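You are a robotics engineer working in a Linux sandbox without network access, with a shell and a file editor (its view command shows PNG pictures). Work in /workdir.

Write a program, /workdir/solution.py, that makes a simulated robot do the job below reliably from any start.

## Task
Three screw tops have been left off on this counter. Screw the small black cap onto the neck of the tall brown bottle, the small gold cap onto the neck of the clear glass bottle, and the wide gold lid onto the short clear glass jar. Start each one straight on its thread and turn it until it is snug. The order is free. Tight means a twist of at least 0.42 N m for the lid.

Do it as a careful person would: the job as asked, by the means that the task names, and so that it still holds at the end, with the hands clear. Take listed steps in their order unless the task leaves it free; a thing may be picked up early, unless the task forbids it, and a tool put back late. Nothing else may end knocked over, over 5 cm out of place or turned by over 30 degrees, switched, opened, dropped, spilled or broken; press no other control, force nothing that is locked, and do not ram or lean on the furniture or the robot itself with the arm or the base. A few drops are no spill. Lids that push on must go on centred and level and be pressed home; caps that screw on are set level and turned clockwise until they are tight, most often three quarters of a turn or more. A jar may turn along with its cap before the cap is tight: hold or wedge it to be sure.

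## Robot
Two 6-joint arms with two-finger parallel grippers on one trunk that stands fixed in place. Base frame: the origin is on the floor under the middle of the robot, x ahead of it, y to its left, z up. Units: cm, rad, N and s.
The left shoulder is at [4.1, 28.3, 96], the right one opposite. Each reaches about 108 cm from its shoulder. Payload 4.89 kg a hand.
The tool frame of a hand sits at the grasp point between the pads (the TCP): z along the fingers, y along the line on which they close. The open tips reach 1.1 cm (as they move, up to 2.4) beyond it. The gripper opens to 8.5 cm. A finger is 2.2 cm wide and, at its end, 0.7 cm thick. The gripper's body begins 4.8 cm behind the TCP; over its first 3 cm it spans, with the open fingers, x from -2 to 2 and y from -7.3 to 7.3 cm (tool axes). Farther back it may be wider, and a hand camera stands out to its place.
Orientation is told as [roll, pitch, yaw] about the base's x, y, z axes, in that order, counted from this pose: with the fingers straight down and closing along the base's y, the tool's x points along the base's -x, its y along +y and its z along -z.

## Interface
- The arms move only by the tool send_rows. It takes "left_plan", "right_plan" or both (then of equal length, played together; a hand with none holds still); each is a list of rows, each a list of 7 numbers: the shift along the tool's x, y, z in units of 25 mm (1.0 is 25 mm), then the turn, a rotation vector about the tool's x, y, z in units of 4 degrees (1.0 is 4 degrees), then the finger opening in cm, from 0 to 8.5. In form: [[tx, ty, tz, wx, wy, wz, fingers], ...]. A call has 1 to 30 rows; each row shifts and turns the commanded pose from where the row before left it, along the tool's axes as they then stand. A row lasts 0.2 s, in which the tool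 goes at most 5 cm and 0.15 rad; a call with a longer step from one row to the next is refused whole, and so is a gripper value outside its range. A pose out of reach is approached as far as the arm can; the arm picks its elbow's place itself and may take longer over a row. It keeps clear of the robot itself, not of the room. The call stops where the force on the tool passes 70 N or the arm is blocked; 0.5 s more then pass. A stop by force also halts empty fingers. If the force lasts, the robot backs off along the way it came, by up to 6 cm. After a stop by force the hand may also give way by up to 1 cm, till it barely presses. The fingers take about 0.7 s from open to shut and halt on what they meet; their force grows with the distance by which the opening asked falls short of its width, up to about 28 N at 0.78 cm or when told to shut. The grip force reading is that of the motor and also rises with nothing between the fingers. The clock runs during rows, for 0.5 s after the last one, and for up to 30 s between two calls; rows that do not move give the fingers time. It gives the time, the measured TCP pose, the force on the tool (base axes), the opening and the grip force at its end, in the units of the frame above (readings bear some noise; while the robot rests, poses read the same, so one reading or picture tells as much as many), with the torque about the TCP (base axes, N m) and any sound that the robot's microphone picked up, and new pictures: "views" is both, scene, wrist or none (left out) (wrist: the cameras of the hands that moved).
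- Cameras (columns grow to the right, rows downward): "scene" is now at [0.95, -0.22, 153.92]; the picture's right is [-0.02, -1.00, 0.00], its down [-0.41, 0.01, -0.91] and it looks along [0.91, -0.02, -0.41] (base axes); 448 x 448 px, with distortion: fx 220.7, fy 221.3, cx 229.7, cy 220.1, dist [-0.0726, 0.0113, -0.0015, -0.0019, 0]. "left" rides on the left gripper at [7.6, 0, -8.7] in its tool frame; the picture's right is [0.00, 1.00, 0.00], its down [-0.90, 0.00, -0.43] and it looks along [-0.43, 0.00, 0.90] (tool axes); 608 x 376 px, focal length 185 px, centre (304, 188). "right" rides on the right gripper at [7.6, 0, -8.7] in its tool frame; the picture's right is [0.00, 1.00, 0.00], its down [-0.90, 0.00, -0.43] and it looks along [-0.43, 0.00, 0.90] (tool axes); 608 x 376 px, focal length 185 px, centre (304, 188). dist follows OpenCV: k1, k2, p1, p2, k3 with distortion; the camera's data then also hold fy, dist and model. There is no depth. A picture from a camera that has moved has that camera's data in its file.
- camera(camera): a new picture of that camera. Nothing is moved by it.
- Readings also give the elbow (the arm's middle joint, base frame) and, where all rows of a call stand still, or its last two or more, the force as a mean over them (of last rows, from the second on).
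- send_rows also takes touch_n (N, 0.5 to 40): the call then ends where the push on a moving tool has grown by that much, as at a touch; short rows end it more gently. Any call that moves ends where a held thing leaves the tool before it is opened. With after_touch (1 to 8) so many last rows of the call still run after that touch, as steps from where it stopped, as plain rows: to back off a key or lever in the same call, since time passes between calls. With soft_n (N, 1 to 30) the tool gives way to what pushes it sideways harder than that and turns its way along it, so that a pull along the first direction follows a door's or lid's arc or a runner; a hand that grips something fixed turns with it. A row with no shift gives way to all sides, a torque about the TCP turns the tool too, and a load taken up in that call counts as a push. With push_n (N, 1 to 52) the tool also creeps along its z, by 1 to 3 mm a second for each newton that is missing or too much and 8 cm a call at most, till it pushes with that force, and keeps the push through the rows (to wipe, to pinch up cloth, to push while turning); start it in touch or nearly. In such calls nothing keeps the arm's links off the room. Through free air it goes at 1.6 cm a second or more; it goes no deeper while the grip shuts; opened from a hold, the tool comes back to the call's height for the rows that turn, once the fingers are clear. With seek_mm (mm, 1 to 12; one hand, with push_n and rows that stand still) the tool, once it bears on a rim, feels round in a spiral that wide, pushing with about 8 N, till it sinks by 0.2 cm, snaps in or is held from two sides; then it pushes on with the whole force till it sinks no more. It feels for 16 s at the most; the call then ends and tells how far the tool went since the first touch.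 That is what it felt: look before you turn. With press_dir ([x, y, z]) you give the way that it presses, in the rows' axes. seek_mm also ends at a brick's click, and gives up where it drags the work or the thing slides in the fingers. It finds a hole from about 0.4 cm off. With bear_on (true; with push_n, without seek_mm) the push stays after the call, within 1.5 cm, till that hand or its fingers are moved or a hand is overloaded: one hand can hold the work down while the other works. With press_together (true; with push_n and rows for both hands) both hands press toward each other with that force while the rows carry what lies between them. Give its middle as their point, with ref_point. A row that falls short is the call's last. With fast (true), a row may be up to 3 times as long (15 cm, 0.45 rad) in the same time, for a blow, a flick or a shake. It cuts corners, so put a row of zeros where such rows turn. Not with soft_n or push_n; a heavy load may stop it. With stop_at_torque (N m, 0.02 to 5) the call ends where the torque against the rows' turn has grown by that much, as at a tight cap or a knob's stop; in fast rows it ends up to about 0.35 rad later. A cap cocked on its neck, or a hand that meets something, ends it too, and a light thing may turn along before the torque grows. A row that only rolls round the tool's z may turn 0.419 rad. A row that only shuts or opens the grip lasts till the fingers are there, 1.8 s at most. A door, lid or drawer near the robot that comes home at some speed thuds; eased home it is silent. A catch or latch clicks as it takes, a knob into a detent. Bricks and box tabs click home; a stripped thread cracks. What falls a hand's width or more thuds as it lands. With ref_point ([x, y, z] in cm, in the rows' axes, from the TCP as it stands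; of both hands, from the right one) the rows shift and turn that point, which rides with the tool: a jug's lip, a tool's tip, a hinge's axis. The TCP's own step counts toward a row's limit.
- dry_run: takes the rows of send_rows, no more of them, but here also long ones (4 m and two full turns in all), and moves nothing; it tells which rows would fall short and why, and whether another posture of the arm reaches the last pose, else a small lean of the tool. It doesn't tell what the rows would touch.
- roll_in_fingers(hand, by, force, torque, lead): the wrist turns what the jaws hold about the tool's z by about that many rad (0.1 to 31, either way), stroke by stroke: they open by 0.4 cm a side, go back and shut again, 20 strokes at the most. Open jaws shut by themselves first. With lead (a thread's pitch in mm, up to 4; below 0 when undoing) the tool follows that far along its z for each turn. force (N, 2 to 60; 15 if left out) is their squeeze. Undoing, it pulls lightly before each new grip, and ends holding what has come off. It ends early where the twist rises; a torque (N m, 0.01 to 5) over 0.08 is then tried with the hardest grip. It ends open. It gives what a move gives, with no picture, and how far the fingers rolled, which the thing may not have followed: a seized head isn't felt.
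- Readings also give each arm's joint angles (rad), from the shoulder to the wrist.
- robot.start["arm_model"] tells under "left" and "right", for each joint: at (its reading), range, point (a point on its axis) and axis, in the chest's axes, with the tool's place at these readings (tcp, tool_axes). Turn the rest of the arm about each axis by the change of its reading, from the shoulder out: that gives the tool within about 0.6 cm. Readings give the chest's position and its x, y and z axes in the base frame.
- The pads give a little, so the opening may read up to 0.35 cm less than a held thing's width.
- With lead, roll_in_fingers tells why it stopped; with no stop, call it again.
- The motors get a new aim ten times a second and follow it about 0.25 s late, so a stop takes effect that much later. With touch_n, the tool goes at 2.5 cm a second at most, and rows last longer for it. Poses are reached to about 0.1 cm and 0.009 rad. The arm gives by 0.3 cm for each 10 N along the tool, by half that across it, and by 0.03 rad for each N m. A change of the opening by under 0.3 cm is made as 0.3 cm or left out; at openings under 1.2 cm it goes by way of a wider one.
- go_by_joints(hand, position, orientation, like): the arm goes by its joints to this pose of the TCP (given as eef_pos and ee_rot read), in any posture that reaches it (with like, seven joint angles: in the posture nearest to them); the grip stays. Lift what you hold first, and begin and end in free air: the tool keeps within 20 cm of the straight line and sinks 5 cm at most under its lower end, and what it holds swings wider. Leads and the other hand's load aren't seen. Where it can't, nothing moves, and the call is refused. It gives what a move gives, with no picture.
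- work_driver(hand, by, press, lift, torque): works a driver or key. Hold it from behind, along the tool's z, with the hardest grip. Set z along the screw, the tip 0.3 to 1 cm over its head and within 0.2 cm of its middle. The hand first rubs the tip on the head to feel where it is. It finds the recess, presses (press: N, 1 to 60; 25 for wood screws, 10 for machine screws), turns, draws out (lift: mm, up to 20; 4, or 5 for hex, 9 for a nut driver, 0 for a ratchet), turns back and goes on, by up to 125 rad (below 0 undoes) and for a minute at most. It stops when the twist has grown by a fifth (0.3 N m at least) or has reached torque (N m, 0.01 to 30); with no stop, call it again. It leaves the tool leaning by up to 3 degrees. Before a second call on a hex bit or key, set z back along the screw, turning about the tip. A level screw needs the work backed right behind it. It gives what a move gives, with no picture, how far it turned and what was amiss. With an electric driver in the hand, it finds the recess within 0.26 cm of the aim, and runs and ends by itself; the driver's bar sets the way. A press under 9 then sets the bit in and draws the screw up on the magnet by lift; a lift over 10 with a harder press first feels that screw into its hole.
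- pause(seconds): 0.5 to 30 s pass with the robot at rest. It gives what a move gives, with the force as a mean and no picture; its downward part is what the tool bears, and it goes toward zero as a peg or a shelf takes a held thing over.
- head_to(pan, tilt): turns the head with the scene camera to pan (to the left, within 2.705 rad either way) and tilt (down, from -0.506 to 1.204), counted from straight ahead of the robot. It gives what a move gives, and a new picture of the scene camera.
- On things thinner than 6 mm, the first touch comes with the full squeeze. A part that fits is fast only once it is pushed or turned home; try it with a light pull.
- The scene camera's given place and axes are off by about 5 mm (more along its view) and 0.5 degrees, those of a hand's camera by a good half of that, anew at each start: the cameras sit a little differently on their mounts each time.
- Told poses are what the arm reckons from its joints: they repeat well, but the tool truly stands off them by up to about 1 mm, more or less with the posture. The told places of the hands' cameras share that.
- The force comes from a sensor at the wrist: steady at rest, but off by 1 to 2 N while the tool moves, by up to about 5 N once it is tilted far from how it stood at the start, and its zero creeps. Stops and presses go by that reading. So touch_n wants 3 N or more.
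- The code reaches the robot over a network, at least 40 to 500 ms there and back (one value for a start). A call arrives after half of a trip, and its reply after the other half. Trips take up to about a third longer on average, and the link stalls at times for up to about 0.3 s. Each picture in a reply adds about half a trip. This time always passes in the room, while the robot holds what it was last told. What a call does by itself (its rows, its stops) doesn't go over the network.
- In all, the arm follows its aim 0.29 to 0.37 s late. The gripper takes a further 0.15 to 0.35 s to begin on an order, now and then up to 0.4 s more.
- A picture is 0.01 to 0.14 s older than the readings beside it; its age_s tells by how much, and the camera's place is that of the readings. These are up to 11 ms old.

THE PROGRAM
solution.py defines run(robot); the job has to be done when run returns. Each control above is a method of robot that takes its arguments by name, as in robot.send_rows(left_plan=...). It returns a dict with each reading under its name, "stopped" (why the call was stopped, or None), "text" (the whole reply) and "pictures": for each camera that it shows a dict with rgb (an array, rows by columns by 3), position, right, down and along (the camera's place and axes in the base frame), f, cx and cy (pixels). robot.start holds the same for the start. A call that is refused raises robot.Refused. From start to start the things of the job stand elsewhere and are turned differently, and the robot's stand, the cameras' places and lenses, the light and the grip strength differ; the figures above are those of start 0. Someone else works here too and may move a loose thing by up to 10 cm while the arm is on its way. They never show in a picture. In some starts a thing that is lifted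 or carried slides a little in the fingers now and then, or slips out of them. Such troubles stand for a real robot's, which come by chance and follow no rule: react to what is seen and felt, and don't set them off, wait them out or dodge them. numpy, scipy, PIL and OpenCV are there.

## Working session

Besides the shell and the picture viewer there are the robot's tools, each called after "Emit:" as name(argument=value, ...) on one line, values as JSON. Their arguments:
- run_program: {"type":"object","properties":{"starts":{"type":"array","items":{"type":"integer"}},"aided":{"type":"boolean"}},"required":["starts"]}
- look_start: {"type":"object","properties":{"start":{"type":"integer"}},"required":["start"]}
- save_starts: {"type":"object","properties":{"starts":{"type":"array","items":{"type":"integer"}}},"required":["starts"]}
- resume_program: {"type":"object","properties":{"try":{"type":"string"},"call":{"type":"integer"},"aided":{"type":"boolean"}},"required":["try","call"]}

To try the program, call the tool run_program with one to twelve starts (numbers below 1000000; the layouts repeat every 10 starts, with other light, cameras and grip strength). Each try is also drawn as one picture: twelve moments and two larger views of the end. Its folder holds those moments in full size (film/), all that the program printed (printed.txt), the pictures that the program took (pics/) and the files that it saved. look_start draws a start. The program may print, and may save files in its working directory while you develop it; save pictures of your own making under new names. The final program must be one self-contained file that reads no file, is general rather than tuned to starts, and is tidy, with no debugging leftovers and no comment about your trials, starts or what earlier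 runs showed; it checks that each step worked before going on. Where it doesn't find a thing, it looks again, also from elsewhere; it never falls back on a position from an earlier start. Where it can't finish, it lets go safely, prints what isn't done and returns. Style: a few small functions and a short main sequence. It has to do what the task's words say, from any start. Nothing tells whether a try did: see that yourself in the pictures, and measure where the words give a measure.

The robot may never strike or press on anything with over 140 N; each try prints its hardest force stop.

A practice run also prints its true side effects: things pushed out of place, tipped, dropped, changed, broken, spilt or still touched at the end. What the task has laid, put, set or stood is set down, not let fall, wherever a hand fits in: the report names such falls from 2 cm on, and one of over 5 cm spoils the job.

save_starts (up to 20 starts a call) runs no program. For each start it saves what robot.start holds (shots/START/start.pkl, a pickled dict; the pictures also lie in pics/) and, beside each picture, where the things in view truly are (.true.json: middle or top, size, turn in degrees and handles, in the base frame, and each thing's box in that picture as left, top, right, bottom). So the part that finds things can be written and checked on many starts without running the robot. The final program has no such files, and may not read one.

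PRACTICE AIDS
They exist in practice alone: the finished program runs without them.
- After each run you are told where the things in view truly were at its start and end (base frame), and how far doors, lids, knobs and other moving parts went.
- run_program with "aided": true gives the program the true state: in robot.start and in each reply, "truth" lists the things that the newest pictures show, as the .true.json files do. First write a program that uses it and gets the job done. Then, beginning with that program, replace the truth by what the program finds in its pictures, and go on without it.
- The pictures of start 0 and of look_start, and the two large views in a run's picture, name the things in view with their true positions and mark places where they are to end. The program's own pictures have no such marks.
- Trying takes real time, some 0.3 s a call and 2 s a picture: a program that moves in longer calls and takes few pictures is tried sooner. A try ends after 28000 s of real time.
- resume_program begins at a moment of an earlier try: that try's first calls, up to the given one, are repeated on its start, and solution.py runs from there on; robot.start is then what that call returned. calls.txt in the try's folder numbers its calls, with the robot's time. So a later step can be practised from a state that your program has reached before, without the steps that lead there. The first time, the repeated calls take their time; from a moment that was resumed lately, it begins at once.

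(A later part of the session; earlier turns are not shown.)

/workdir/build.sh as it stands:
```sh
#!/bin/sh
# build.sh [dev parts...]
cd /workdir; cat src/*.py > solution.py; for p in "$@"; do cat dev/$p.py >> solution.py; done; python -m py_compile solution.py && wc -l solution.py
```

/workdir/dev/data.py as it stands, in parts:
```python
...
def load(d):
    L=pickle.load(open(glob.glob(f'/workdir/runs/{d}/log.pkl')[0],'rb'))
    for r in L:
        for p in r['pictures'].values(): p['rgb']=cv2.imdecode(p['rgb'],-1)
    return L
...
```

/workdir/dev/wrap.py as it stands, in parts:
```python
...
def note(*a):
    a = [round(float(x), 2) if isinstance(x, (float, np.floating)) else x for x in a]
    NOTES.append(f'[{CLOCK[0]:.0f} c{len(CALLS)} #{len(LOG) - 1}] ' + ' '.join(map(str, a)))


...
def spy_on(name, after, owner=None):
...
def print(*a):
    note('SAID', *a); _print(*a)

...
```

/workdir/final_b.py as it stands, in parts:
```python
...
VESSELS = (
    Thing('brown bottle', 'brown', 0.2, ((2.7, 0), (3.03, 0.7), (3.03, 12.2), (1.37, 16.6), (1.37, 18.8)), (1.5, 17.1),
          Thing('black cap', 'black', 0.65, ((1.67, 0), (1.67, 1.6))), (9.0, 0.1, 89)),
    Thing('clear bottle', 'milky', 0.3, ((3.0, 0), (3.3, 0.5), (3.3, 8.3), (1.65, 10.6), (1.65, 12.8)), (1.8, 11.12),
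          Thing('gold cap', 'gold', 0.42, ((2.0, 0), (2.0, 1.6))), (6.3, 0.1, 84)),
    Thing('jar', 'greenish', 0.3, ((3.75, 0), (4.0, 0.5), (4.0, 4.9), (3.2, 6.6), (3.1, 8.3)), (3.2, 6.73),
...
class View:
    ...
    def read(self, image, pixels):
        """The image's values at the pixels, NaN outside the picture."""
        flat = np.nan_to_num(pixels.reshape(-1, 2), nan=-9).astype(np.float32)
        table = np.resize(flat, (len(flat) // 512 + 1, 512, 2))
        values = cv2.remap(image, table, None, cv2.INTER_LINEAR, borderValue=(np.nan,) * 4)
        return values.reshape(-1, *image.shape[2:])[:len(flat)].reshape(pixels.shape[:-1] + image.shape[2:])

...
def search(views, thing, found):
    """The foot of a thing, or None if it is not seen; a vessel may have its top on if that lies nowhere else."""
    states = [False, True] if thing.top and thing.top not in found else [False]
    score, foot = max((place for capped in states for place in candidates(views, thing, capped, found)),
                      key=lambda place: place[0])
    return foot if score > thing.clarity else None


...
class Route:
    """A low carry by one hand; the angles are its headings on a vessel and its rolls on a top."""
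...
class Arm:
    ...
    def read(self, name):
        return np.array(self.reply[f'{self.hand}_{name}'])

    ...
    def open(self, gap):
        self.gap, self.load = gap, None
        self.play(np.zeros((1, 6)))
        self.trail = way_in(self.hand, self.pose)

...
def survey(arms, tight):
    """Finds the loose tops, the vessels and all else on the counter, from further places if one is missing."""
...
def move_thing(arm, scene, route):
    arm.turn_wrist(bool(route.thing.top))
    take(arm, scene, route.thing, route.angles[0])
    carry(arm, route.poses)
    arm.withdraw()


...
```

View /workdir/dev/m.png

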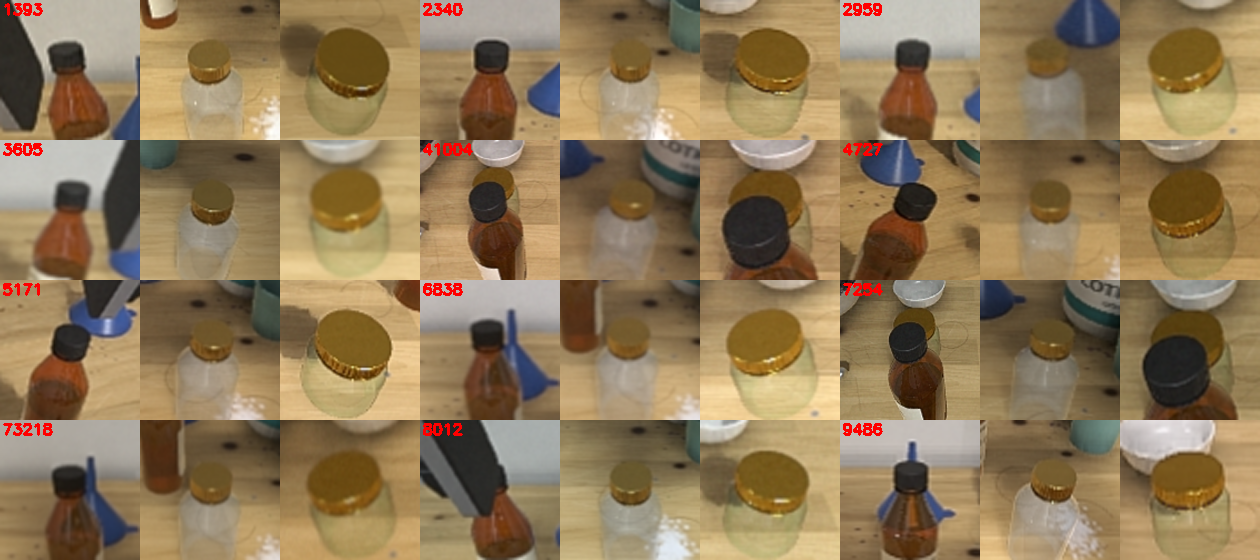

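```bash
cd /workdir && python - <<'EOF'
import glob,json,cv2,numpy as np
rows=[]
for d in ('runs/021_start8012','runs/017_start102'):
    row=[]
    for f in sorted(f for f in glob.glob(d+'/pics/*.json') if 'scene' not in f)[-6:]:
        p=json.load(open(f)); im=cv2.imread(f[:-5]+'.png'); c=np.array([96.9,1.8,104])-p['position']
        l=np.array([p['right'],p['down'],p['along']])@c; x,y=p['cx']+p['f']*l[0]/l[2],p['cy']+p['f']*l[1]/l[2]; h=int(185*7/l[2])
        row.append(cv2.resize(cv2.getRectSubPix(im,(2*h,2*h),(float(x),float(y))),(150,150),interpolation=cv2.INTER_CUBIC)[::-1,::-1])
    rows.append(np.hstack(row))
cv2.imwrite('dev/m2.png',np.vstack(rows))
EOF
cat > dev/turn.py <<'EOF'


# dev: more true poses along the way; on one layout, turn the vessels on purpose and see what the report says
for _name in ('carry', 'hold', 'set_on', 'run_down', 'tighten'):
    def _after(_, arm, *a, _n=_name, **k):
        ARMS[0].robot.camera(camera='scene')
        note('after', _n, {k: v.round(1) for k, v in TRUE.items() if 'bottle' in k or 'jar' in k})
    spy_on(_name, _after)

_work = work
def work(arms, tight):
    truth = {t['name']: t for t in arms['left'].robot.start['truth']}
    if abs(truth['gift bottle']['centre'][0] - 86.3) > 0.2:
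        return _work(arms, tight)
    for vessel, hand, a, b in ((VESSELS[1], 'right', 30, -15), (VESSELS[0], 'left', -35, 10)):
        scene = survey(arms, tight)
        foot = scene.feet[vessel]
        move_thing(arms[hand], scene, Route(hand, vessel, np.array([foot] * 6), np.linspace(a, b, 6), 0))
EOF
./build.sh wrap turn
```

```text
1205 solution.py
```

View /workdir/dev/m2.png

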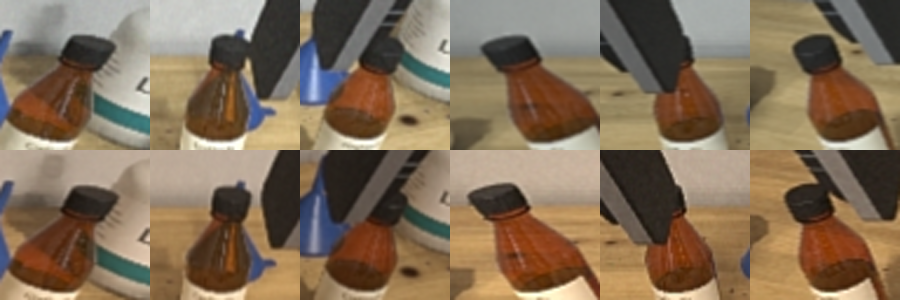

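Emit:
run_program(starts=[4727,107,4], aided=true)

```text
start 4727: the program ran to its end; ended at 64 s after 30 calls; force stops 0; side effects: none; picture: runs/022_start4727/film.png
truly, at the start (base frame, cm): almond oil bottle middle [88.3, 8.7, 97.4], turned 90.0 degrees; gift bottle middle [79.5, -14.2, 94.4], turned -114.0 degrees; empty salt jar middle [81.6, 22.3, 92.1], turned -48.0 degrees
truly, at the end (base frame, cm): almond oil bottle middle [88.3, 8.7, 97.4], turned 90.0 degrees; gift bottle middle [79.6, -14.1, 94.4], turned -113.0 degrees; empty salt jar middle [81.6, 22.3, 92.1], turned -48.0 degrees; lid middle [76.0, -2.0, 88.7], turned 0.0 degrees; lid middle [77.0, -28.0, 88.8], turned 0.0 degrees; mixing cup middle [93.8, -31.0, 92.0], turned 0.0 degrees; essence drawer middle [89.8, -21.0, 74.6], slid to 0.0 (shut 0.0, open 36.0); lid middle [77.0, 13.0, 88.8], turned 0.0 degrees; funnel middle [111.0, -11.0, 94.2], turned -90.0 degrees; lotion keg middle [107.0, -31.0, 97.5], turned -90.0 degrees; lotion keg pump middle [104.8, -31.0, 111.2], slid to -0.0 (shut 0.0, open 2.5); mould drawer middle [88.6, -21.0, 54.9], slid to 0.0 (shut 0.0, open 36.0); stirring stick middle [75.0, -67.0, 88.4], turned -90.0 degrees; dye pot middle [86.0, -63.0, 92.3], turned 0.0 degrees
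truly, parts that move: lotion keg pump slides from 0 (shut) to 25 (open) mm: -0 at the start, -0 to -0 on the way, -0 at the end; essence drawer slides from 0 (shut) to 360 (open) mm: 0 at the start, 0 to 0 on the way, 0 at the end; mould drawer slides from 0 (shut) to 360 (open) mm: 0 at the start, 0 to 0 on the way, 0 at the end
e "solution.py", line 1143, in inner
    after(result, *a, **k)
    ~~~~~^^^^^^^^^^^^^^^^^
  File "solution.py", line 1193, in _after
    ARMS[0].robot.camera(camera='scene')
    ~~~~~~~~~~~~~~~~~~~~^^^^^^^^^^^^^^^^
  File "solution.py", line 1120, in call
    CALLS.append(f"{len(CALLS) + 1} {CLOCK[0]:.1f} {h[0]} {'/'.join(st[-3:])} n={len(kw.get(h + '_plan', []))} {np.array(r[h + '_eef_pos'])} F{np.array(r[h + '_wrist_force'])} "
                                                                                                                         ~^^^^^^^^^^^^^^^^
KeyError: 'right_eef_pos'

start 107: the program ran to its end; ended at 57 s after 30 calls; force stops 0; side effects: none; picture: runs/022_start107/film.png
truly, at the start (base frame, cm): almond oil bottle middle [88.3, 8.7, 97.4], turned 90.0 degrees; gift bottle middle [79.5, -14.2, 94.4], turned -114.0 degrees; empty salt jar middle [81.6, 22.3, 92.1], turned -48.0 degrees
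truly, at the end (base frame, cm): almond oil bottle middle [88.3, 8.7, 97.4], turned 90.0 degrees; gift bottle middle [79.5, -14.2, 94.4], turned -114.0 degrees; empty salt jar middle [81.6, 22.3, 92.1], turned -48.0 degrees; lid middle [76.0, -2.0, 88.7], turned 0.0 degrees; lid middle [77.0, -28.0, 88.8], turned 0.0 degrees; mixing cup middle [93.8, -31.0, 92.0], turned 0.0 degrees; essence drawer middle [89.8, -21.0, 74.6], slid to 0.0 (shut 0.0, open 36.0); lid middle [77.0, 13.0, 88.8], turned 0.0 degrees; funnel middle [111.0, -11.0, 94.2], turned -90.0 degrees; lotion keg middle [107.0, -31.0, 97.5], turned -90.0 degrees; lotion keg pump middle [104.8, -31.0, 111.2], slid to -0.0 (shut 0.0, open 2.5); mould drawer middle [88.6, -21.0, 54.9], slid to 0.0 (shut 0.0, open 36.0); stirring stick middle [75.0, -67.0, 88.4], turned -90.0 degrees; dye pot middle [86.0, -63.0, 92.3], turned 0.0 degrees
truly, parts that move: lotion keg pump slides from 0 (shut) to 25 (open) mm: -0 at the start, -0 to -0 on the way, -0 at the end; essence drawer slides from 0 (shut) to 360 (open) mm: 0 at the start, 0 to 0 on the way, 0 at the end; mould drawer slides from 0 (shut) to 360 (open) mm: 0 at the start, 0 to 0 on the way, 0 at the end
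e "solution.py", line 1143, in inner
    after(result, *a, **k)
    ~~~~~^^^^^^^^^^^^^^^^^
  File "solution.py", line 1193, in _after
    ARMS[0].robot.camera(camera='scene')
    ~~~~~~~~~~~~~~~~~~~~^^^^^^^^^^^^^^^^
  File "solution.py", line 1120, in call
    CALLS.append(f"{len(CALLS) + 1} {CLOCK[0]:.1f} {h[0]} {'/'.join(st[-3:])} n={len(kw.get(h + '_plan', []))} {np.array(r[h + '_eef_pos'])} F{np.array(r[h + '_wrist_force'])} "
                                                                                                                         ~^^^^^^^^^^^^^^^^
KeyError: 'right_eef_pos'

start 4: the program ran to its end; ended at 70 s after 33 calls; force stops 0; side effects: none; picture: runs/022_start4/film.png
truly, at the start (base frame, cm): almond oil bottle middle [71.9, 17.7, 97.4], turned 178.0 degrees; gift bottle middle [86.3, -20.9, 94.4], turned 35.0 degrees; stock room light switch middle [36.0, 77.2, 115.0], turned to 7.0 degrees (shut -7.0, open 7.0)
truly, at the end (base frame, cm): almond oil bottle middle [71.9, 17.7, 97.4], turned 178.0 degrees; gift bottle middle [86.3, -20.7, 94.4], turned -10.0 degrees; empty salt jar middle [83.0, 20.4, 92.1], turned -166.0 degrees; lid middle [77.0, -33.0, 88.8], turned 0.0 degrees; mixing cup middle [93.8, -36.0, 92.0], turned 0.0 degrees; lid middle [76.0, -7.0, 88.7], turned 0.0 degrees; essence drawer middle [89.8, -26.0, 74.6], slid to 0.0 (shut 0.0, open 36.0); funnel middle [111.0, -16.0, 94.2], turned -90.0 degrees; lotion keg middle [107.0, -36.0, 97.5], turned -90.0 degrees; lotion keg pump middle [104.8, -36.0, 111.2], slid to -0.0 (shut 0.0, open 2.5); lid middle [77.0, 8.0, 88.8], turned 0.0 degrees; salt scoop middle [77.0, 42.0, 90.1], turned -90.0 degrees; mould drawer middle [88.6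, -26.0, 54.9], slid to 0.0 (shut 0.0, open 36.0); sample dish middle [98.0, 22.0, 90.6], turned 0.0 degrees
truly, parts that move: stock room light switch turns from -7 (shut) to 7 (open) degrees: 7 at the start, 7 to 7 on the way, 7 at the end; lotion keg pump slides from 0 (shut) to 25 (open) mm: -0 at the start, -0 to -0 on the way, -0 at the end; essence drawer slides from 0 (shut) to 360 (open) mm: 0 at the start, 0 to 0 on the way, 0 at the end; mould drawer slides from 0 (shut) to 360 (open) mm: 0 at the start, 0 to 0 on the way, 0 at the end
e "solution.py", line 1143, in inner
    after(result, *a, **k)
    ~~~~~^^^^^^^^^^^^^^^^^
  File "solution.py", line 1193, in _after
    ARMS[0].robot.camera(camera='scene')
    ~~~~~~~~~~~~~~~~~~~~^^^^^^^^^^^^^^^^
  File "solution.py", line 1120, in call
    CALLS.append(f"{len(CALLS) + 1} {CLOCK[0]:.1f} {h[0]} {'/'.join(st[-3:])} n={len(kw.get(h + '_plan', []))} {np.array(r[h + '_eef_pos'])} F{np.array(r[h + '_wrist_force'])} "
                                                                                                                         ~^^^^^^^^^^^^^^^^
KeyError: 'right_eef_pos'
```

```bash
cd /workdir && python - <<'EOF'
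s=open('dev/turn.py').read()
s=s.replace("        ARMS[0].robot.camera(camera='scene')\n","""        for cam in ('scene', 'left', 'right'):
            for t in ARMS[0].robot.robot.camera(camera=cam).get('truth', []):
                if t['name'] in ('almond oil bottle', 'gift bottle', 'empty salt jar'):
                    TRUE[SIZE[t['size'][0]]] = np.array([*t['centre'][:2], t['foot_top_z'][0], t['tilt'], t['yaw']])
""")
open('dev/turn.py','w').write(s)
EOF
./build.sh wrap turn
```

```text
1208 solution.py
```

Emit:
run_program(starts=[4727,107,4], aided=true)

```text
start 4727: the program ran to its end; ended at 657 s after 348 calls; force stops 0; side effects: none; picture: runs/023_start4727/film.png
truly, at the start (base frame, cm): almond oil bottle middle [88.3, 8.7, 97.4], turned 90.0 degrees; gift bottle middle [79.5, -14.2, 94.4], turned -114.0 degrees; empty salt jar middle [81.6, 22.3, 92.1], turned -48.0 degrees
truly, at the end (base frame, cm): almond oil bottle middle [88.3, 8.7, 97.4], turned 83.0 degrees; gift bottle middle [79.5, -14.2, 94.4], turned -114.0 degrees; empty salt jar middle [81.8, 22.3, 92.1], turned -48.0 degrees; salt scoop middle [77.0, 47.0, 90.1], turned -90.0 degrees; lid middle [81.8, 22.3, 95.9], turned 106.0 degrees; lid middle [79.5, -14.2, 100.4], turned 140.0 degrees; stirring stick middle [75.0, -67.0, 88.4], turned -90.0 degrees; lid middle [88.3, 8.7, 106.4], turned 2.0 degrees; dye pot middle [86.0, -63.0, 92.3], turned 0.0 degrees
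truly, parts that move: lotion keg pump slides from 0 (shut) to 25 (open) mm: -0 at the start, -0 to -0 on the way, -0 at the end; essence drawer slides from 0 (shut) to 360 (open) mm: 0 at the start, 0 to 0 on the way, 0 at the end; mould drawer slides from 0 (shut) to 360 (open) mm: 0 at the start, 0 to 0 on the way, 0 at the end
The black cap is tight at 0.60 N m on the brown bottle.
The gold cap is tight at 0.57 N m on the clear bottle.
The gold lid is tight at 0.60 N m on the jar.

start 107: the program ran to its end; ended at 591 s after 348 calls; force stops 0; side effects: none; picture: runs/023_start107/film.png
truly, at the start (base frame, cm): almond oil bottle middle [88.3, 8.7, 97.4], turned 90.0 degrees; gift bottle middle [79.5, -14.2, 94.4], turned -114.0 degrees; empty salt jar middle [81.6, 22.3, 92.1], turned -48.0 degrees
truly, at the end (base frame, cm): almond oil bottle middle [88.5, 8.5, 97.4], turned 90.0 degrees; gift bottle middle [79.5, -14.3, 94.4], turned -114.0 degrees; empty salt jar middle [81.6, 22.2, 92.1], turned -53.0 degrees; salt scoop middle [77.0, 47.0, 90.1], turned -90.0 degrees; lid middle [81.6, 22.2, 95.9], turned -69.0 degrees; lid middle [79.5, -14.3, 100.4], turned 138.0 degrees; stirring stick middle [75.0, -67.0, 88.4], turned -90.0 degrees; lid middle [88.5, 8.5, 106.4], turned 95.0 degrees
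truly, parts that move: lotion keg pump slides from 0 (shut) to 25 (open) mm: -0 at the start, -0 to -0 on the way, -0 at the end; essence drawer slides from 0 (shut) to 360 (open) mm: 0 at the start, 0 to 0 on the way, 0 at the end; mould drawer slides from 0 (shut) to 360 (open) mm: 0 at the start, 0 to 0 on the way, 0 at the end
The black cap is tight at 0.58 N m on the brown bottle.
The gold cap is tight at 0.58 N m on the clear bottle.
The gold lid is tight at 0.61 N m on the jar.

start 4: the program ran to its end; ended at 146 s after 73 calls; force stops 0; side effects: none; picture: runs/023_start4/film.png
truly, at the start (base frame, cm): almond oil bottle middle [71.9, 17.7, 97.4], turned 178.0 degrees; gift bottle middle [86.3, -20.9, 94.4], turned 35.0 degrees; stock room light switch middle [36.0, 77.2, 115.0], turned to 7.0 degrees (shut -7.0, open 7.0)
truly, at the end (base frame, cm): almond oil bottle middle [72.1, 17.8, 97.4], turned -137.0 degrees; gift bottle middle [86.5, -20.9, 94.4], turned -9.0 degrees; empty salt jar middle [83.0, 20.4, 92.1], turned -166.0 degrees; salt scoop middle [77.0, 42.0, 90.1], turned -90.0 degrees; lid middle [77.0, -33.0, 88.8], turned 0.0 degrees; mixing cup middle [93.8, -36.0, 92.0], turned 0.0 degrees
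truly, parts that move: stock room light switch turns from -7 (shut) to 7 (open) degrees: 7 at the start, 7 to 7 on the way, 7 at the end; lotion keg pump slides from 0 (shut) to 25 (open) mm: -0 at the start, -0 to -0 on the way, -0 at the end; essence drawer slides from 0 (shut) to 360 (open) mm: 0 at the start, 0 to 0 on the way, 0 at the end; mould drawer slides from 0 (shut) to 360 (open) mm: 0 at the start, 0 to 0 on the way, 0 at the end
The black cap is NOT tight on the brown bottle.
The gold cap is NOT tight on the clear bottle.
The gold lid is NOT tight on the jar.
```

```bash
cd /workdir && for s in 4727 107; do echo == $s; grep -E "JOB|after|twist|bound|press" runs/023_start$s/notes.txt | python3 -c "
import sys,re
for l in sys.stdin:
    if 'after' in l:
        m=re.search(r\"'brown bottle': array\((.*?)\)\",l); print(l[:l.index('{')],m and m[1])
    else: print(l.strip()[:150])
" | awk '/JOB/{p=/brown/} p'; done
```

```text
== 4727
[214 c99 #19] JOB 15 right black cap a=0/0 [77. 13.]->[72. 25.]; right brown bottle a=30/30 [88.  9.]->[76. 10.]
[257 c111 #21] after carry  [88.3,  8.7, 88. ,  0. , 90. ]
[301 c127 #24] after carry  [76.1, 10.1, 88. ,  0. , 83. ]
[313 c131 #25] after hold  [76.1, 10.1, 88. ,  0. , 83. ]
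[350 c146 #28] press {} [ 76.21  10.19 107.99] over seat -0.01 [ 0.4 -0.5  5.2]
[352 c147 #28] after set_on  [76.1, 10.1, 88. ,  0. , 83. ]
[404 c171 #29] bound at 253.33
[404 c171 #29] after run_down  [76. , 10.1, 88. ,  0. , 83. ]
[412 c177 #29] twist 0.6 at 12.67
[412 c177 #29] after tighten  [76. , 10.1, 88. ,  0. , 83. ]
[428 c183 #29] after carry  [88.3,  8.7, 88. ,  0. , 83. ]
== 107
[191 c100 #19] JOB 15 left gold lid a=0/0 [76. -2.]->[75. -6.]; right brown bottle a=25/25 [88.  9.]->[75.  3.]
[230 c112 #21] after carry  [88.3,  8.7, 88. ,  0. , 90. ]
[269 c128 #24] after carry  [74.6,  2.7, 88. ,  0. , 89. ]
[279 c132 #25] after hold  [74.6,  2.7, 88. ,  0. , 89. ]
[309 c147 #28] press {} [ 74.68   2.67 108.54] over seat -0.01 [-1.3 -0.2  6. ]
[311 c148 #28] after set_on  [74.6,  2.7, 88. ,  0. , 90. ]
[357 c172 #29] bound at 253.33
[357 c172 #29] after run_down  [74.6,  2.6, 88. ,  0. , 89. ]
[363 c177 #29] twist 0.58 at 9.5
[363 c177 #29] after tighten  [74.6,  2.7, 88. ,  0. , 89. ]
[378 c183 #29] after carry  [88.5,  8.5, 88. ,  0. , 90. ]
```

```bash
cd /workdir && ./build.sh && cmp solution.py final_b.py && cmp solution.py runs/021_start2340/solution.py && echo identical
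```

```text
1090 solution.py
identical
```

Emit:
run_program(starts=[15530,28841,39172,50463,61794,84025,97356,120687,233918,347249,460577,573806])

```text
start 15530: the program ran to its end; ended at 594 s after 296 calls; force stops 0; side effects: none; picture: runs/024_start15530/film.png
truly, at the start (base frame, cm): almond oil bottle middle [94.7, 9.5, 97.4], turned 118.0 degrees; gift bottle middle [82.1, -14.8, 94.4], turned -129.0 degrees; empty salt jar middle [84.3, 29.4, 92.1], turned -104.0 degrees
truly, at the end (base frame, cm): almond oil bottle middle [94.8, 9.3, 97.4], turned 119.0 degrees; gift bottle middle [82.2, -14.9, 94.4], turned -130.0 degrees; empty salt jar middle [84.3, 29.5, 92.1], turned -99.0 degrees; lid middle [84.3, 29.5, 95.9], turned 115.0 degrees; lid middle [82.2, -14.9, 100.4], turned 108.0 degrees; salt scoop middle [82.0, 52.0, 90.1], turned -90.0 degrees; stirring stick middle [80.0, -62.0, 88.4], turned -90.0 degrees
truly, parts that move: lotion keg pump slides from 0 (shut) to 25 (open) mm: -0 at the start, -0 to -0 on the way, -0 at the end; essence drawer slides from 0 (shut) to 360 (open) mm: 0 at the start, 0 to 0 on the way, 0 at the end; mould drawer slides from 0 (shut) to 360 (open) mm: 0 at the start, 0 to 0 on the way, 0 at the end
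The black cap is tight at 0.59 N m on the brown bottle.
The gold cap is tight at 0.59 N m on the clear bottle.
The gold lid is tight at 0.58 N m on the jar.

start 28841: the program ran to its end; ended at 692 s after 298 calls; force stops 0; side effects: none; picture: runs/024_start28841/film.png
truly, at the start (base frame, cm): almond oil bottle middle [92.3, 12.3, 97.4], turned 65.0 degrees; gift bottle middle [83.1, -18.0, 94.4], turned 112.0 degrees; empty salt jar middle [79.4, 26.5, 92.1], turned 162.0 degrees; lid middle [82.0, -28.0, 88.8], turned 0.0 degrees
truly, at the end (base frame, cm): almond oil bottle middle [92.4, 12.2, 97.4], turned 65.0 degrees; gift bottle middle [83.1, -18.0, 94.4], turned 112.0 degrees; empty salt jar middle [79.8, 26.5, 92.1], turned 162.0 degrees; lid middle [79.8, 26.5, 95.9], turned 140.0 degrees; lid middle [83.1, -18.0, 100.4], turned 109.0 degrees; salt scoop middle [82.0, 47.0, 90.1], turned -90.0 degrees; lid middle [92.4, 12.2, 106.4], turned 111.0 degrees
truly, parts that move: lotion keg pump slides from 0 (shut) to 25 (open) mm: -0 at the start, -0 to -0 on the way, -0 at the end; essence drawer slides from 0 (shut) to 360 (open) mm: 0 at the start, 0 to 0 on the way, 0 at the end; mould drawer slides from 0 (shut) to 360 (open) mm: 0 at the start, 0 to 0 on the way, 0 at the end
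The black cap is tight at 0.61 N m on the brown bottle.
The gold cap is tight at 0.57 N m on the clear bottle.
The gold lid is tight at 0.61 N m on the jar.

start 39172: the program ran to its end; ended at 634 s after 301 calls; force stops 0; side effects: none; picture: runs/024_start39172/film.png
truly, at the start (base frame, cm): almond oil bottle middle [96.9, 1.8, 97.4], turned -100.0 degrees; gift bottle middle [80.6, -13.1, 94.4], turned 171.0 degrees; empty salt jar middle [85.6, 27.8, 92.1], turned 33.0 degrees
truly, at the end (base frame, cm): almond oil bottle middle [96.9, 1.8, 97.4], turned -99.0 degrees; gift bottle middle [80.7, -13.1, 94.4], turned 171.0 degrees; empty salt jar middle [85.8, 27.8, 92.1], turned 32.0 degrees; lid middle [85.8, 27.8, 95.9], turned 118.0 degrees; lid middle [80.7, -13.1, 100.4], turned 104.0 degrees; salt scoop middle [82.0, 52.0, 90.1], turned -90.0 degrees; stirring stick middle [80.0, -62.0, 88.4], turned -90.0 degrees
truly, parts that move: lotion keg pump slides from 0 (shut) to 25 (open) mm: -0 at the start, -0 to -0 on the way, -0 at the end; essence drawer slides from 0 (shut) to 360 (open) mm: 0 at the start, 0 to 0 on the way, 0 at the end; mould drawer slides from 0 (shut) to 360 (open) mm: 0 at the start, 0 to 0 on the way, 0 at the end
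The black cap is tight at 0.60 N m on the brown bottle.
The gold cap is tight at 0.58 N m on the clear bottle.
The gold lid is tight at 0.61 N m on the jar.

start 50463: the program ran to its end; ended at 761 s after 340 calls; force stops 0; side effects: none; picture: runs/024_start50463/film.png
truly, at the start (base frame, cm): almond oil bottle middle [101.9, 0.4, 97.4], turned 8.0 degrees; gift bottle middle [80.4, -10.6, 94.4], turned 149.0 degrees; empty salt jar middle [78.1, 29.7, 92.1], turned 106.0 degrees
truly, at the end (base frame, cm): almond oil bottle middle [101.9, 0.4, 97.4], turned 9.0 degrees; gift bottle middle [80.6, -10.4, 94.4], turned 148.0 degrees; empty salt jar middle [78.1, 29.8, 92.1], turned 107.0 degrees; lid middle [78.1, 29.8, 95.9], turned 135.0 degrees; salt scoop middle [82.0, 52.0, 90.1], turned -90.0 degrees; lid middle [80.6, -10.4, 100.4], turned 89.0 degrees; stirring stick middle [80.0, -62.0, 88.4], turned -90.0 degrees
truly, parts that move: lotion keg pump slides from 0 (shut) to 25 (open) mm: -0 at the start, -0 to -0 on the way, -0 at the end; essence drawer slides from 0 (shut) to 360 (open) mm: 0 at the start, 0 to 0 on the way, 0 at the end; mould drawer slides from 0 (shut) to 360 (open) mm: 0 at the start, 0 to 0 on the way, 0 at the end
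The black cap is tight at 0.58 N m on the brown bottle.
The gold cap is tight at 0.56 N m on the clear bottle.
The gold lid is tight at 0.61 N m on the jar.

start 61794: the program ran to its end; ended at 1092 s after 428 calls; force stops 0; side effects: none; picture: runs/024_start61794/film.png
truly, at the start (base frame, cm): almond oil bottle middle [71.9, 17.7, 97.4], turned 178.0 degrees; gift bottle middle [86.3, -20.9, 94.4], turned 35.0 degrees; empty salt jar middle [83.0, 20.4, 92.1], turned -166.0 degrees
truly, at the end (base frame, cm): almond oil bottle middle [72.0, 17.9, 97.4], turned 176.0 degrees; gift bottle middle [86.4, -20.9, 94.4], turned 41.0 degrees; empty salt jar middle [83.1, 20.3, 92.1], turned -167.0 degrees; lid middle [72.0, 17.9, 106.4], turned -166.0 degrees; salt scoop middle [77.0, 42.0, 90.1], turned -90.0 degrees; lid middle [86.4, -20.9, 100.4], turned 43.0 degrees; lid middle [83.1, 20.3, 95.9], turned 130.0 degrees; mixing cup middle [93.8, -36.0, 92.0], turned 0.0 degrees
truly, parts that move: lotion keg pump slides from 0 (shut) to 25 (open) mm: -0 at the start, -0 to -0 on the way, -0 at the end; essence drawer slides from 0 (shut) to 360 (open) mm: 0 at the start, 0 to 0 on the way, 0 at the end; mould drawer slides from 0 (shut) to 360 (open) mm: 0 at the start, 0 to 0 on the way, 0 at the end
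The clear bottle is not where it was.
The black cap is tight at 0.60 N m on the brown bottle.
The gold cap is tight at 0.59 N m on the clear bottle.
The gold lid is tight at 0.61 N m on the jar.

start 84025: the program ran to its end; ended at 740 s after 340 calls; force stops 0; side effects: none; picture: runs/024_start84025/film.png
truly, at the start (base frame, cm): almond oil bottle middle [99.1, 2.9, 97.4], turned 176.0 degrees; gift bottle middle [78.6, -42.2, 94.4], turned 29.0 degrees; empty salt jar middle [85.8, 18.8, 92.1], turned -117.0 degrees
truly, at the end (base frame, cm): almond oil bottle middle [99.3, 2.9, 97.4], turned -176.0 degrees; gift bottle middle [78.0, -42.1, 94.4], turned 29.0 degrees; empty salt jar middle [85.9, 18.8, 92.1], turned -124.0 degrees; lid middle [78.0, -42.1, 100.4], turned 23.0 degrees; salt scoop middle [82.0, 42.0, 90.1], turned -90.0 degrees; lid middle [85.9, 18.8, 95.9], turned 110.0 degrees
truly, parts that move: lotion keg pump slides from 0 (shut) to 25 (open) mm: -0 at the start, -0 to -0 on the way, -0 at the end; essence drawer slides from 0 (shut) to 360 (open) mm: 0 at the start, 0 to 0 on the way, 0 at the end; mould drawer slides from 0 (shut) to 360 (open) mm: 0 at the start, 0 to 0 on the way, 0 at the end
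The black cap is tight at 0.56 N m on the brown bottle.
The gold cap is tight at 0.57 N m on the clear bottle.
The gold lid is tight at 0.60 N m on the jar.

start 97356: the program ran to its end; ended at 733 s after 359 calls; force stops 0; side effects: none; picture: runs/024_start97356/film.png
truly, at the start (base frame, cm): almond oil bottle middle [96.8, -13.9, 97.4], turned -62.0 degrees; gift bottle middle [82.3, -22.2, 94.4], turned 97.0 degrees; empty salt jar middle [94.4, 18.1, 92.1], turned 159.0 degrees
truly, at the end (base frame, cm): almond oil bottle middle [96.6, -13.8, 97.4], turned -61.0 degrees; gift bottle middle [82.8, -22.2, 94.4], turned 98.0 degrees; empty salt jar middle [94.9, 18.0, 92.1], turned 160.0 degrees; lid middle [82.8, -22.2, 100.4], turned 139.0 degrees; salt scoop middle [87.0, 42.0, 90.1], turned -90.0 degrees
truly, parts that move: lotion keg pump slides from 0 (shut) to 25 (open) mm: -0 at the start, -0 to -0 on the way, -0 at the end; essence drawer slides from 0 (shut) to 360 (open) mm: 0 at the start, 0 to 0 on the way, 0 at the end; mould drawer slides from 0 (shut) to 360 (open) mm: 0 at the start, 0 to 0 on the way, 0 at the end
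The black cap is tight at 0.57 N m on the brown bottle.
The gold cap is tight at 0.58 N m on the clear bottle.
The gold lid is tight at 0.56 N m on the jar.

start 120687: the program ran to its end; ended at 590 s after 289 calls; force stops 0; side effects: none; picture: runs/024_start120687/film.png
truly, at the start (base frame, cm): almond oil bottle middle [88.3, 8.7, 97.4], turned 90.0 degrees; gift bottle middle [79.5, -14.2, 94.4], turned -114.0 degrees; empty salt jar middle [81.6, 22.3, 92.1], turned -48.0 degrees; lid middle [77.0, 13.0, 88.8], turned 0.0 degrees
truly, at the end (base frame, cm): almond oil bottle middle [88.4, 8.7, 97.4], turned 90.0 degrees; gift bottle middle [79.5, -14.2, 94.4], turned -114.0 degrees; empty salt jar middle [81.8, 22.3, 92.1], turned -49.0 degrees; salt scoop middle [77.0, 47.0, 90.1], turned -90.0 degrees; lid middle [81.8, 22.3, 95.9], turned 112.0 degrees; lid middle [79.5, -14.2, 100.4], turned 138.0 degrees; stirring stick middle [75.0, -67.0, 88.4], turned -90.0 degrees; lid middle [88.4, 8.7, 106.4], turned 8.0 degrees; dye pot middle [86.0, -63.0, 92.3], turned 0.0 degrees
truly, parts that move: lotion keg pump slides from 0 (shut) to 25 (open) mm: -0 at the start, -0 to -0 on the way, -0 at the end; essence drawer slides from 0 (shut) to 360 (open) mm: 0 at the start, 0 to 0 on the way, 0 at the end; mould drawer slides from 0 (shut) to 360 (open) mm: 0 at the start, 0 to 0 on the way, 0 at the end
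The black cap is tight at 0.58 N m on the brown bottle.
The gold cap is tight at 0.57 N m on the clear bottle.
The gold lid is tight at 0.56 N m on the jar.

start 233918: the program ran to its end; ended at 754 s after 347 calls; force stops 0; side effects: none; picture: runs/024_start233918/film.png
truly, at the start (base frame, cm): almond oil bottle middle [95.6, -8.7, 97.4], turned 62.0 degrees; gift bottle middle [83.0, -14.7, 94.4], turned 50.0 degrees; empty salt jar middle [83.9, 24.6, 92.1], turned 3.0 degrees; lid middle [82.0, -28.0, 88.8], turned 0.0 degrees
truly, at the end (base frame, cm): almond oil bottle middle [95.7, -8.8, 97.4], turned 62.0 degrees; gift bottle middle [83.1, -14.7, 94.4], turned 50.0 degrees; empty salt jar middle [83.9, 24.5, 92.1], turned 2.0 degrees; lid middle [83.9, 24.5, 95.9], turned -167.0 degrees; salt scoop middle [82.0, 47.0, 90.1], turned -90.0 degrees; lid middle [83.1, -14.7, 100.4], turned 93.0 degrees
truly, parts that move: lotion keg pump slides from 0 (shut) to 25 (open) mm: -0 at the start, -0 to -0 on the way, -0 at the end; essence drawer slides from 0 (shut) to 360 (open) mm: 0 at the start, 0 to 0 on the way, 0 at the end; mould drawer slides from 0 (shut) to 360 (open) mm: 0 at the start, 0 to 0 on the way, 0 at the end
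The black cap is tight at 0.56 N m on the brown bottle.
The gold cap is tight at 0.59 N m on the clear bottle.
The gold lid is tight at 0.59 N m on the jar.

start 347249: the program ran to its end; ended at 702 s after 295 calls; force stops 0; side effects: none; picture: runs/024_start347249/film.png
truly, at the start (base frame, cm): almond oil bottle middle [96.8, 7.6, 97.4], turned 164.0 degrees; gift bottle middle [91.2, -7.2, 94.4], turned -117.0 degrees; empty salt jar middle [84.0, 24.3, 92.1], turned -46.0 degrees
truly, at the end (base frame, cm): almond oil bottle middle [96.9, 7.4, 97.4], turned 165.0 degrees; gift bottle middle [91.4, -7.2, 94.4], turned -116.0 degrees; empty salt jar middle [84.2, 24.3, 92.1], turned -46.0 degrees; lid middle [84.2, 24.3, 95.9], turned 93.0 degrees; salt scoop middle [82.0, 47.0, 90.1], turned -90.0 degrees
truly, parts that move: lotion keg pump slides from 0 (shut) to 25 (open) mm: -0 at the start, -0 to -0 on the way, -0 at the end; essence drawer slides from 0 (shut) to 360 (open) mm: 0 at the start, 0 to 0 on the way, 0 at the end; mould drawer slides from 0 (shut) to 360 (open) mm: 0 at the start, 0 to 0 on the way, 0 at the end
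The black cap is tight at 0.57 N m on the brown bottle.
The gold cap is tight at 0.61 N m on the clear bottle.
The gold lid is tight at 0.56 N m on the jar.

start 460577: the program ran to its end; ended at 823 s after 390 calls; force stops 0; side effects: none; picture: runs/024_start460577/film.png
truly, at the start (base frame, cm): almond oil bottle middle [88.3, 8.7, 97.4], turned 90.0 degrees; gift bottle middle [79.5, -14.2, 94.4], turned -114.0 degrees; empty salt jar middle [81.6, 22.3, 92.1], turned -48.0 degrees; lid middle [77.0, -28.0, 88.8], turned 0.0 degrees; lid middle [76.0, -2.0, 88.7], turned 0.0 degrees
truly, at the end (base frame, cm): almond oil bottle middle [87.2, 8.1, 97.4], turned 98.0 degrees; gift bottle middle [80.9, -14.2, 94.4], turned -103.0 degrees; empty salt jar middle [81.7, 22.2, 92.1], turned -44.0 degrees; salt scoop middle [77.0, 47.0, 90.1], turned -90.0 degrees; lid middle [81.7, 22.2, 95.9], turned 137.0 degrees; lid middle [80.9, -14.2, 100.4], turned 175.0 degrees; lid middle [87.2, 8.1, 106.4], turned 102.0 degrees; stirring stick middle [75.0, -67.0, 88.4], turned -90.0 degrees; dye pot middle [86.0, -63.0, 92.3], turned 0.0 degrees
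truly, parts that move: lotion keg pump slides from 0 (shut) to 25 (open) mm: -0 at the start, -0 to -0 on the way, -0 at the end; essence drawer slides from 0 (shut) to 360 (open) mm: 0 at the start, 0 to 0 on the way, 0 at the end; mould drawer slides from 0 (shut) to 360 (open) mm: 0 at the start, 0 to 0 on the way, 0 at the end
The clear bottle is not where it was.
The clear bottle slipped from the right hand.
The black cap is tight at 0.57 N m on the brown bottle.
The gold cap is tight at 0.58 N m on the clear bottle.
The gold lid is tight at 0.60 N m on the jar.

start 573806: the program ran to its end; ended at 722 s after 363 calls; force stops 0; side effects: none; picture: runs/024_start573806/film.png
truly, at the start (base frame, cm): almond oil bottle middle [96.8, -13.9, 97.4], turned -62.0 degrees; gift bottle middle [82.3, -22.2, 94.4], turned 97.0 degrees; empty salt jar middle [94.4, 18.1, 92.1], turned 159.0 degrees
truly, at the end (base frame, cm): almond oil bottle middle [96.7, -14.0, 97.4], turned -69.0 degrees; gift bottle middle [82.6, -22.1, 94.4], turned 96.0 degrees; empty salt jar middle [94.5, 18.0, 92.1], turned 154.0 degrees; lid middle [82.6, -22.1, 100.4], turned 137.0 degrees; salt scoop middle [87.0, 42.0, 90.1], turned -90.0 degrees
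truly, parts that move: lotion keg pump slides from 0 (shut) to 25 (open) mm: -0 at the start, -0 to -0 on the way, -0 at the end; essence drawer slides from 0 (shut) to 360 (open) mm: 0 at the start, 0 to 0 on the way, 0 at the end; mould drawer slides from 0 (shut) to 360 (open) mm: 0 at the start, 0 to 0 on the way, 0 at the end
The black cap is tight at 0.59 N m on the brown bottle.
The gold cap is tight at 0.56 N m on the clear bottle.
The gold lid is tight at 0.58 N m on the jar.
```

```bash
cd /workdir && python dev/ends.py 024 && cmp solution.py runs/024_start15530/solution.py && echo "solution.py unchanged"; grep -l "not where it was" runs/021_*/printed.txt runs/024_*/printed.txt | wc -l; grep -l slipped runs/021_*/printed.txt runs/024_*/printed.txt; cat runs/021_*/printed.txt runs/024_*/printed.txt | grep -o "0\.[0-9]* N m" | sort | sed -n '1p;$p'
```

```text
runs/024_start120687 black cap z-0.20 s0.46; gold cap z-0.30 s0.47; gold lid z-0.30 s0.55
runs/024_start15530 black cap z-0.15 s0.40; gold cap z-0.15 s0.47; gold lid z-0.35 s0.48
runs/024_start233918 black cap z-0.10 s0.43; gold cap z-0.25 s0.44; gold lid z-0.20 s0.54
runs/024_start28841 black cap z-0.25 s0.48; gold cap z-0.30 s0.47; gold lid z-0.30 s0.55
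runs/024_start347249 black cap z-0.25 s0.38; gold cap z-0.30 s0.53; gold lid z-0.30 s0.59
runs/024_start39172 black cap z-0.20 s0.39; gold cap z-0.20 s0.50; gold lid z-0.25 s0.54
runs/024_start460577 black cap z-0.15 s0.52; gold cap z-0.15 s0.50; gold lid z-0.20 s0.56
runs/024_start50463 black cap z-0.35 s0.27; gold cap z-0.30 s0.55; gold lid z-0.40 s0.54
runs/024_start573806 black cap z-0.45 s0.43; gold cap z-0.40 s0.44; gold lid z-0.60 s0.59
runs/024_start61794 black cap z-0.20 s0.39; gold cap z-0.25 s0.49; gold lid z-0.25 s0.56
runs/024_start84025 black cap z-0.40 s0.29; gold cap z-0.15 s0.31; gold lid z-0.45 s0.58
runs/024_start97356 black cap z-0.40 s0.45; gold cap z-0.45 s0.43; gold lid z-0.50 s0.60
solution.py unchanged
7
runs/024_start460577/printed.txt
0.56 N m
0.62 N m
```

View /workdir/dev/m.png

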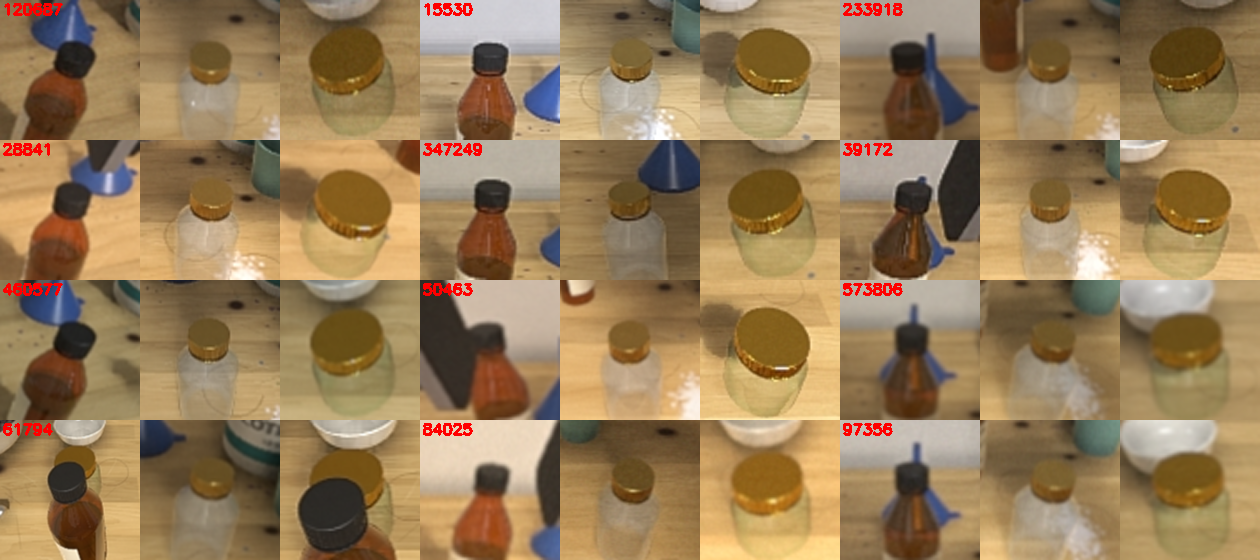

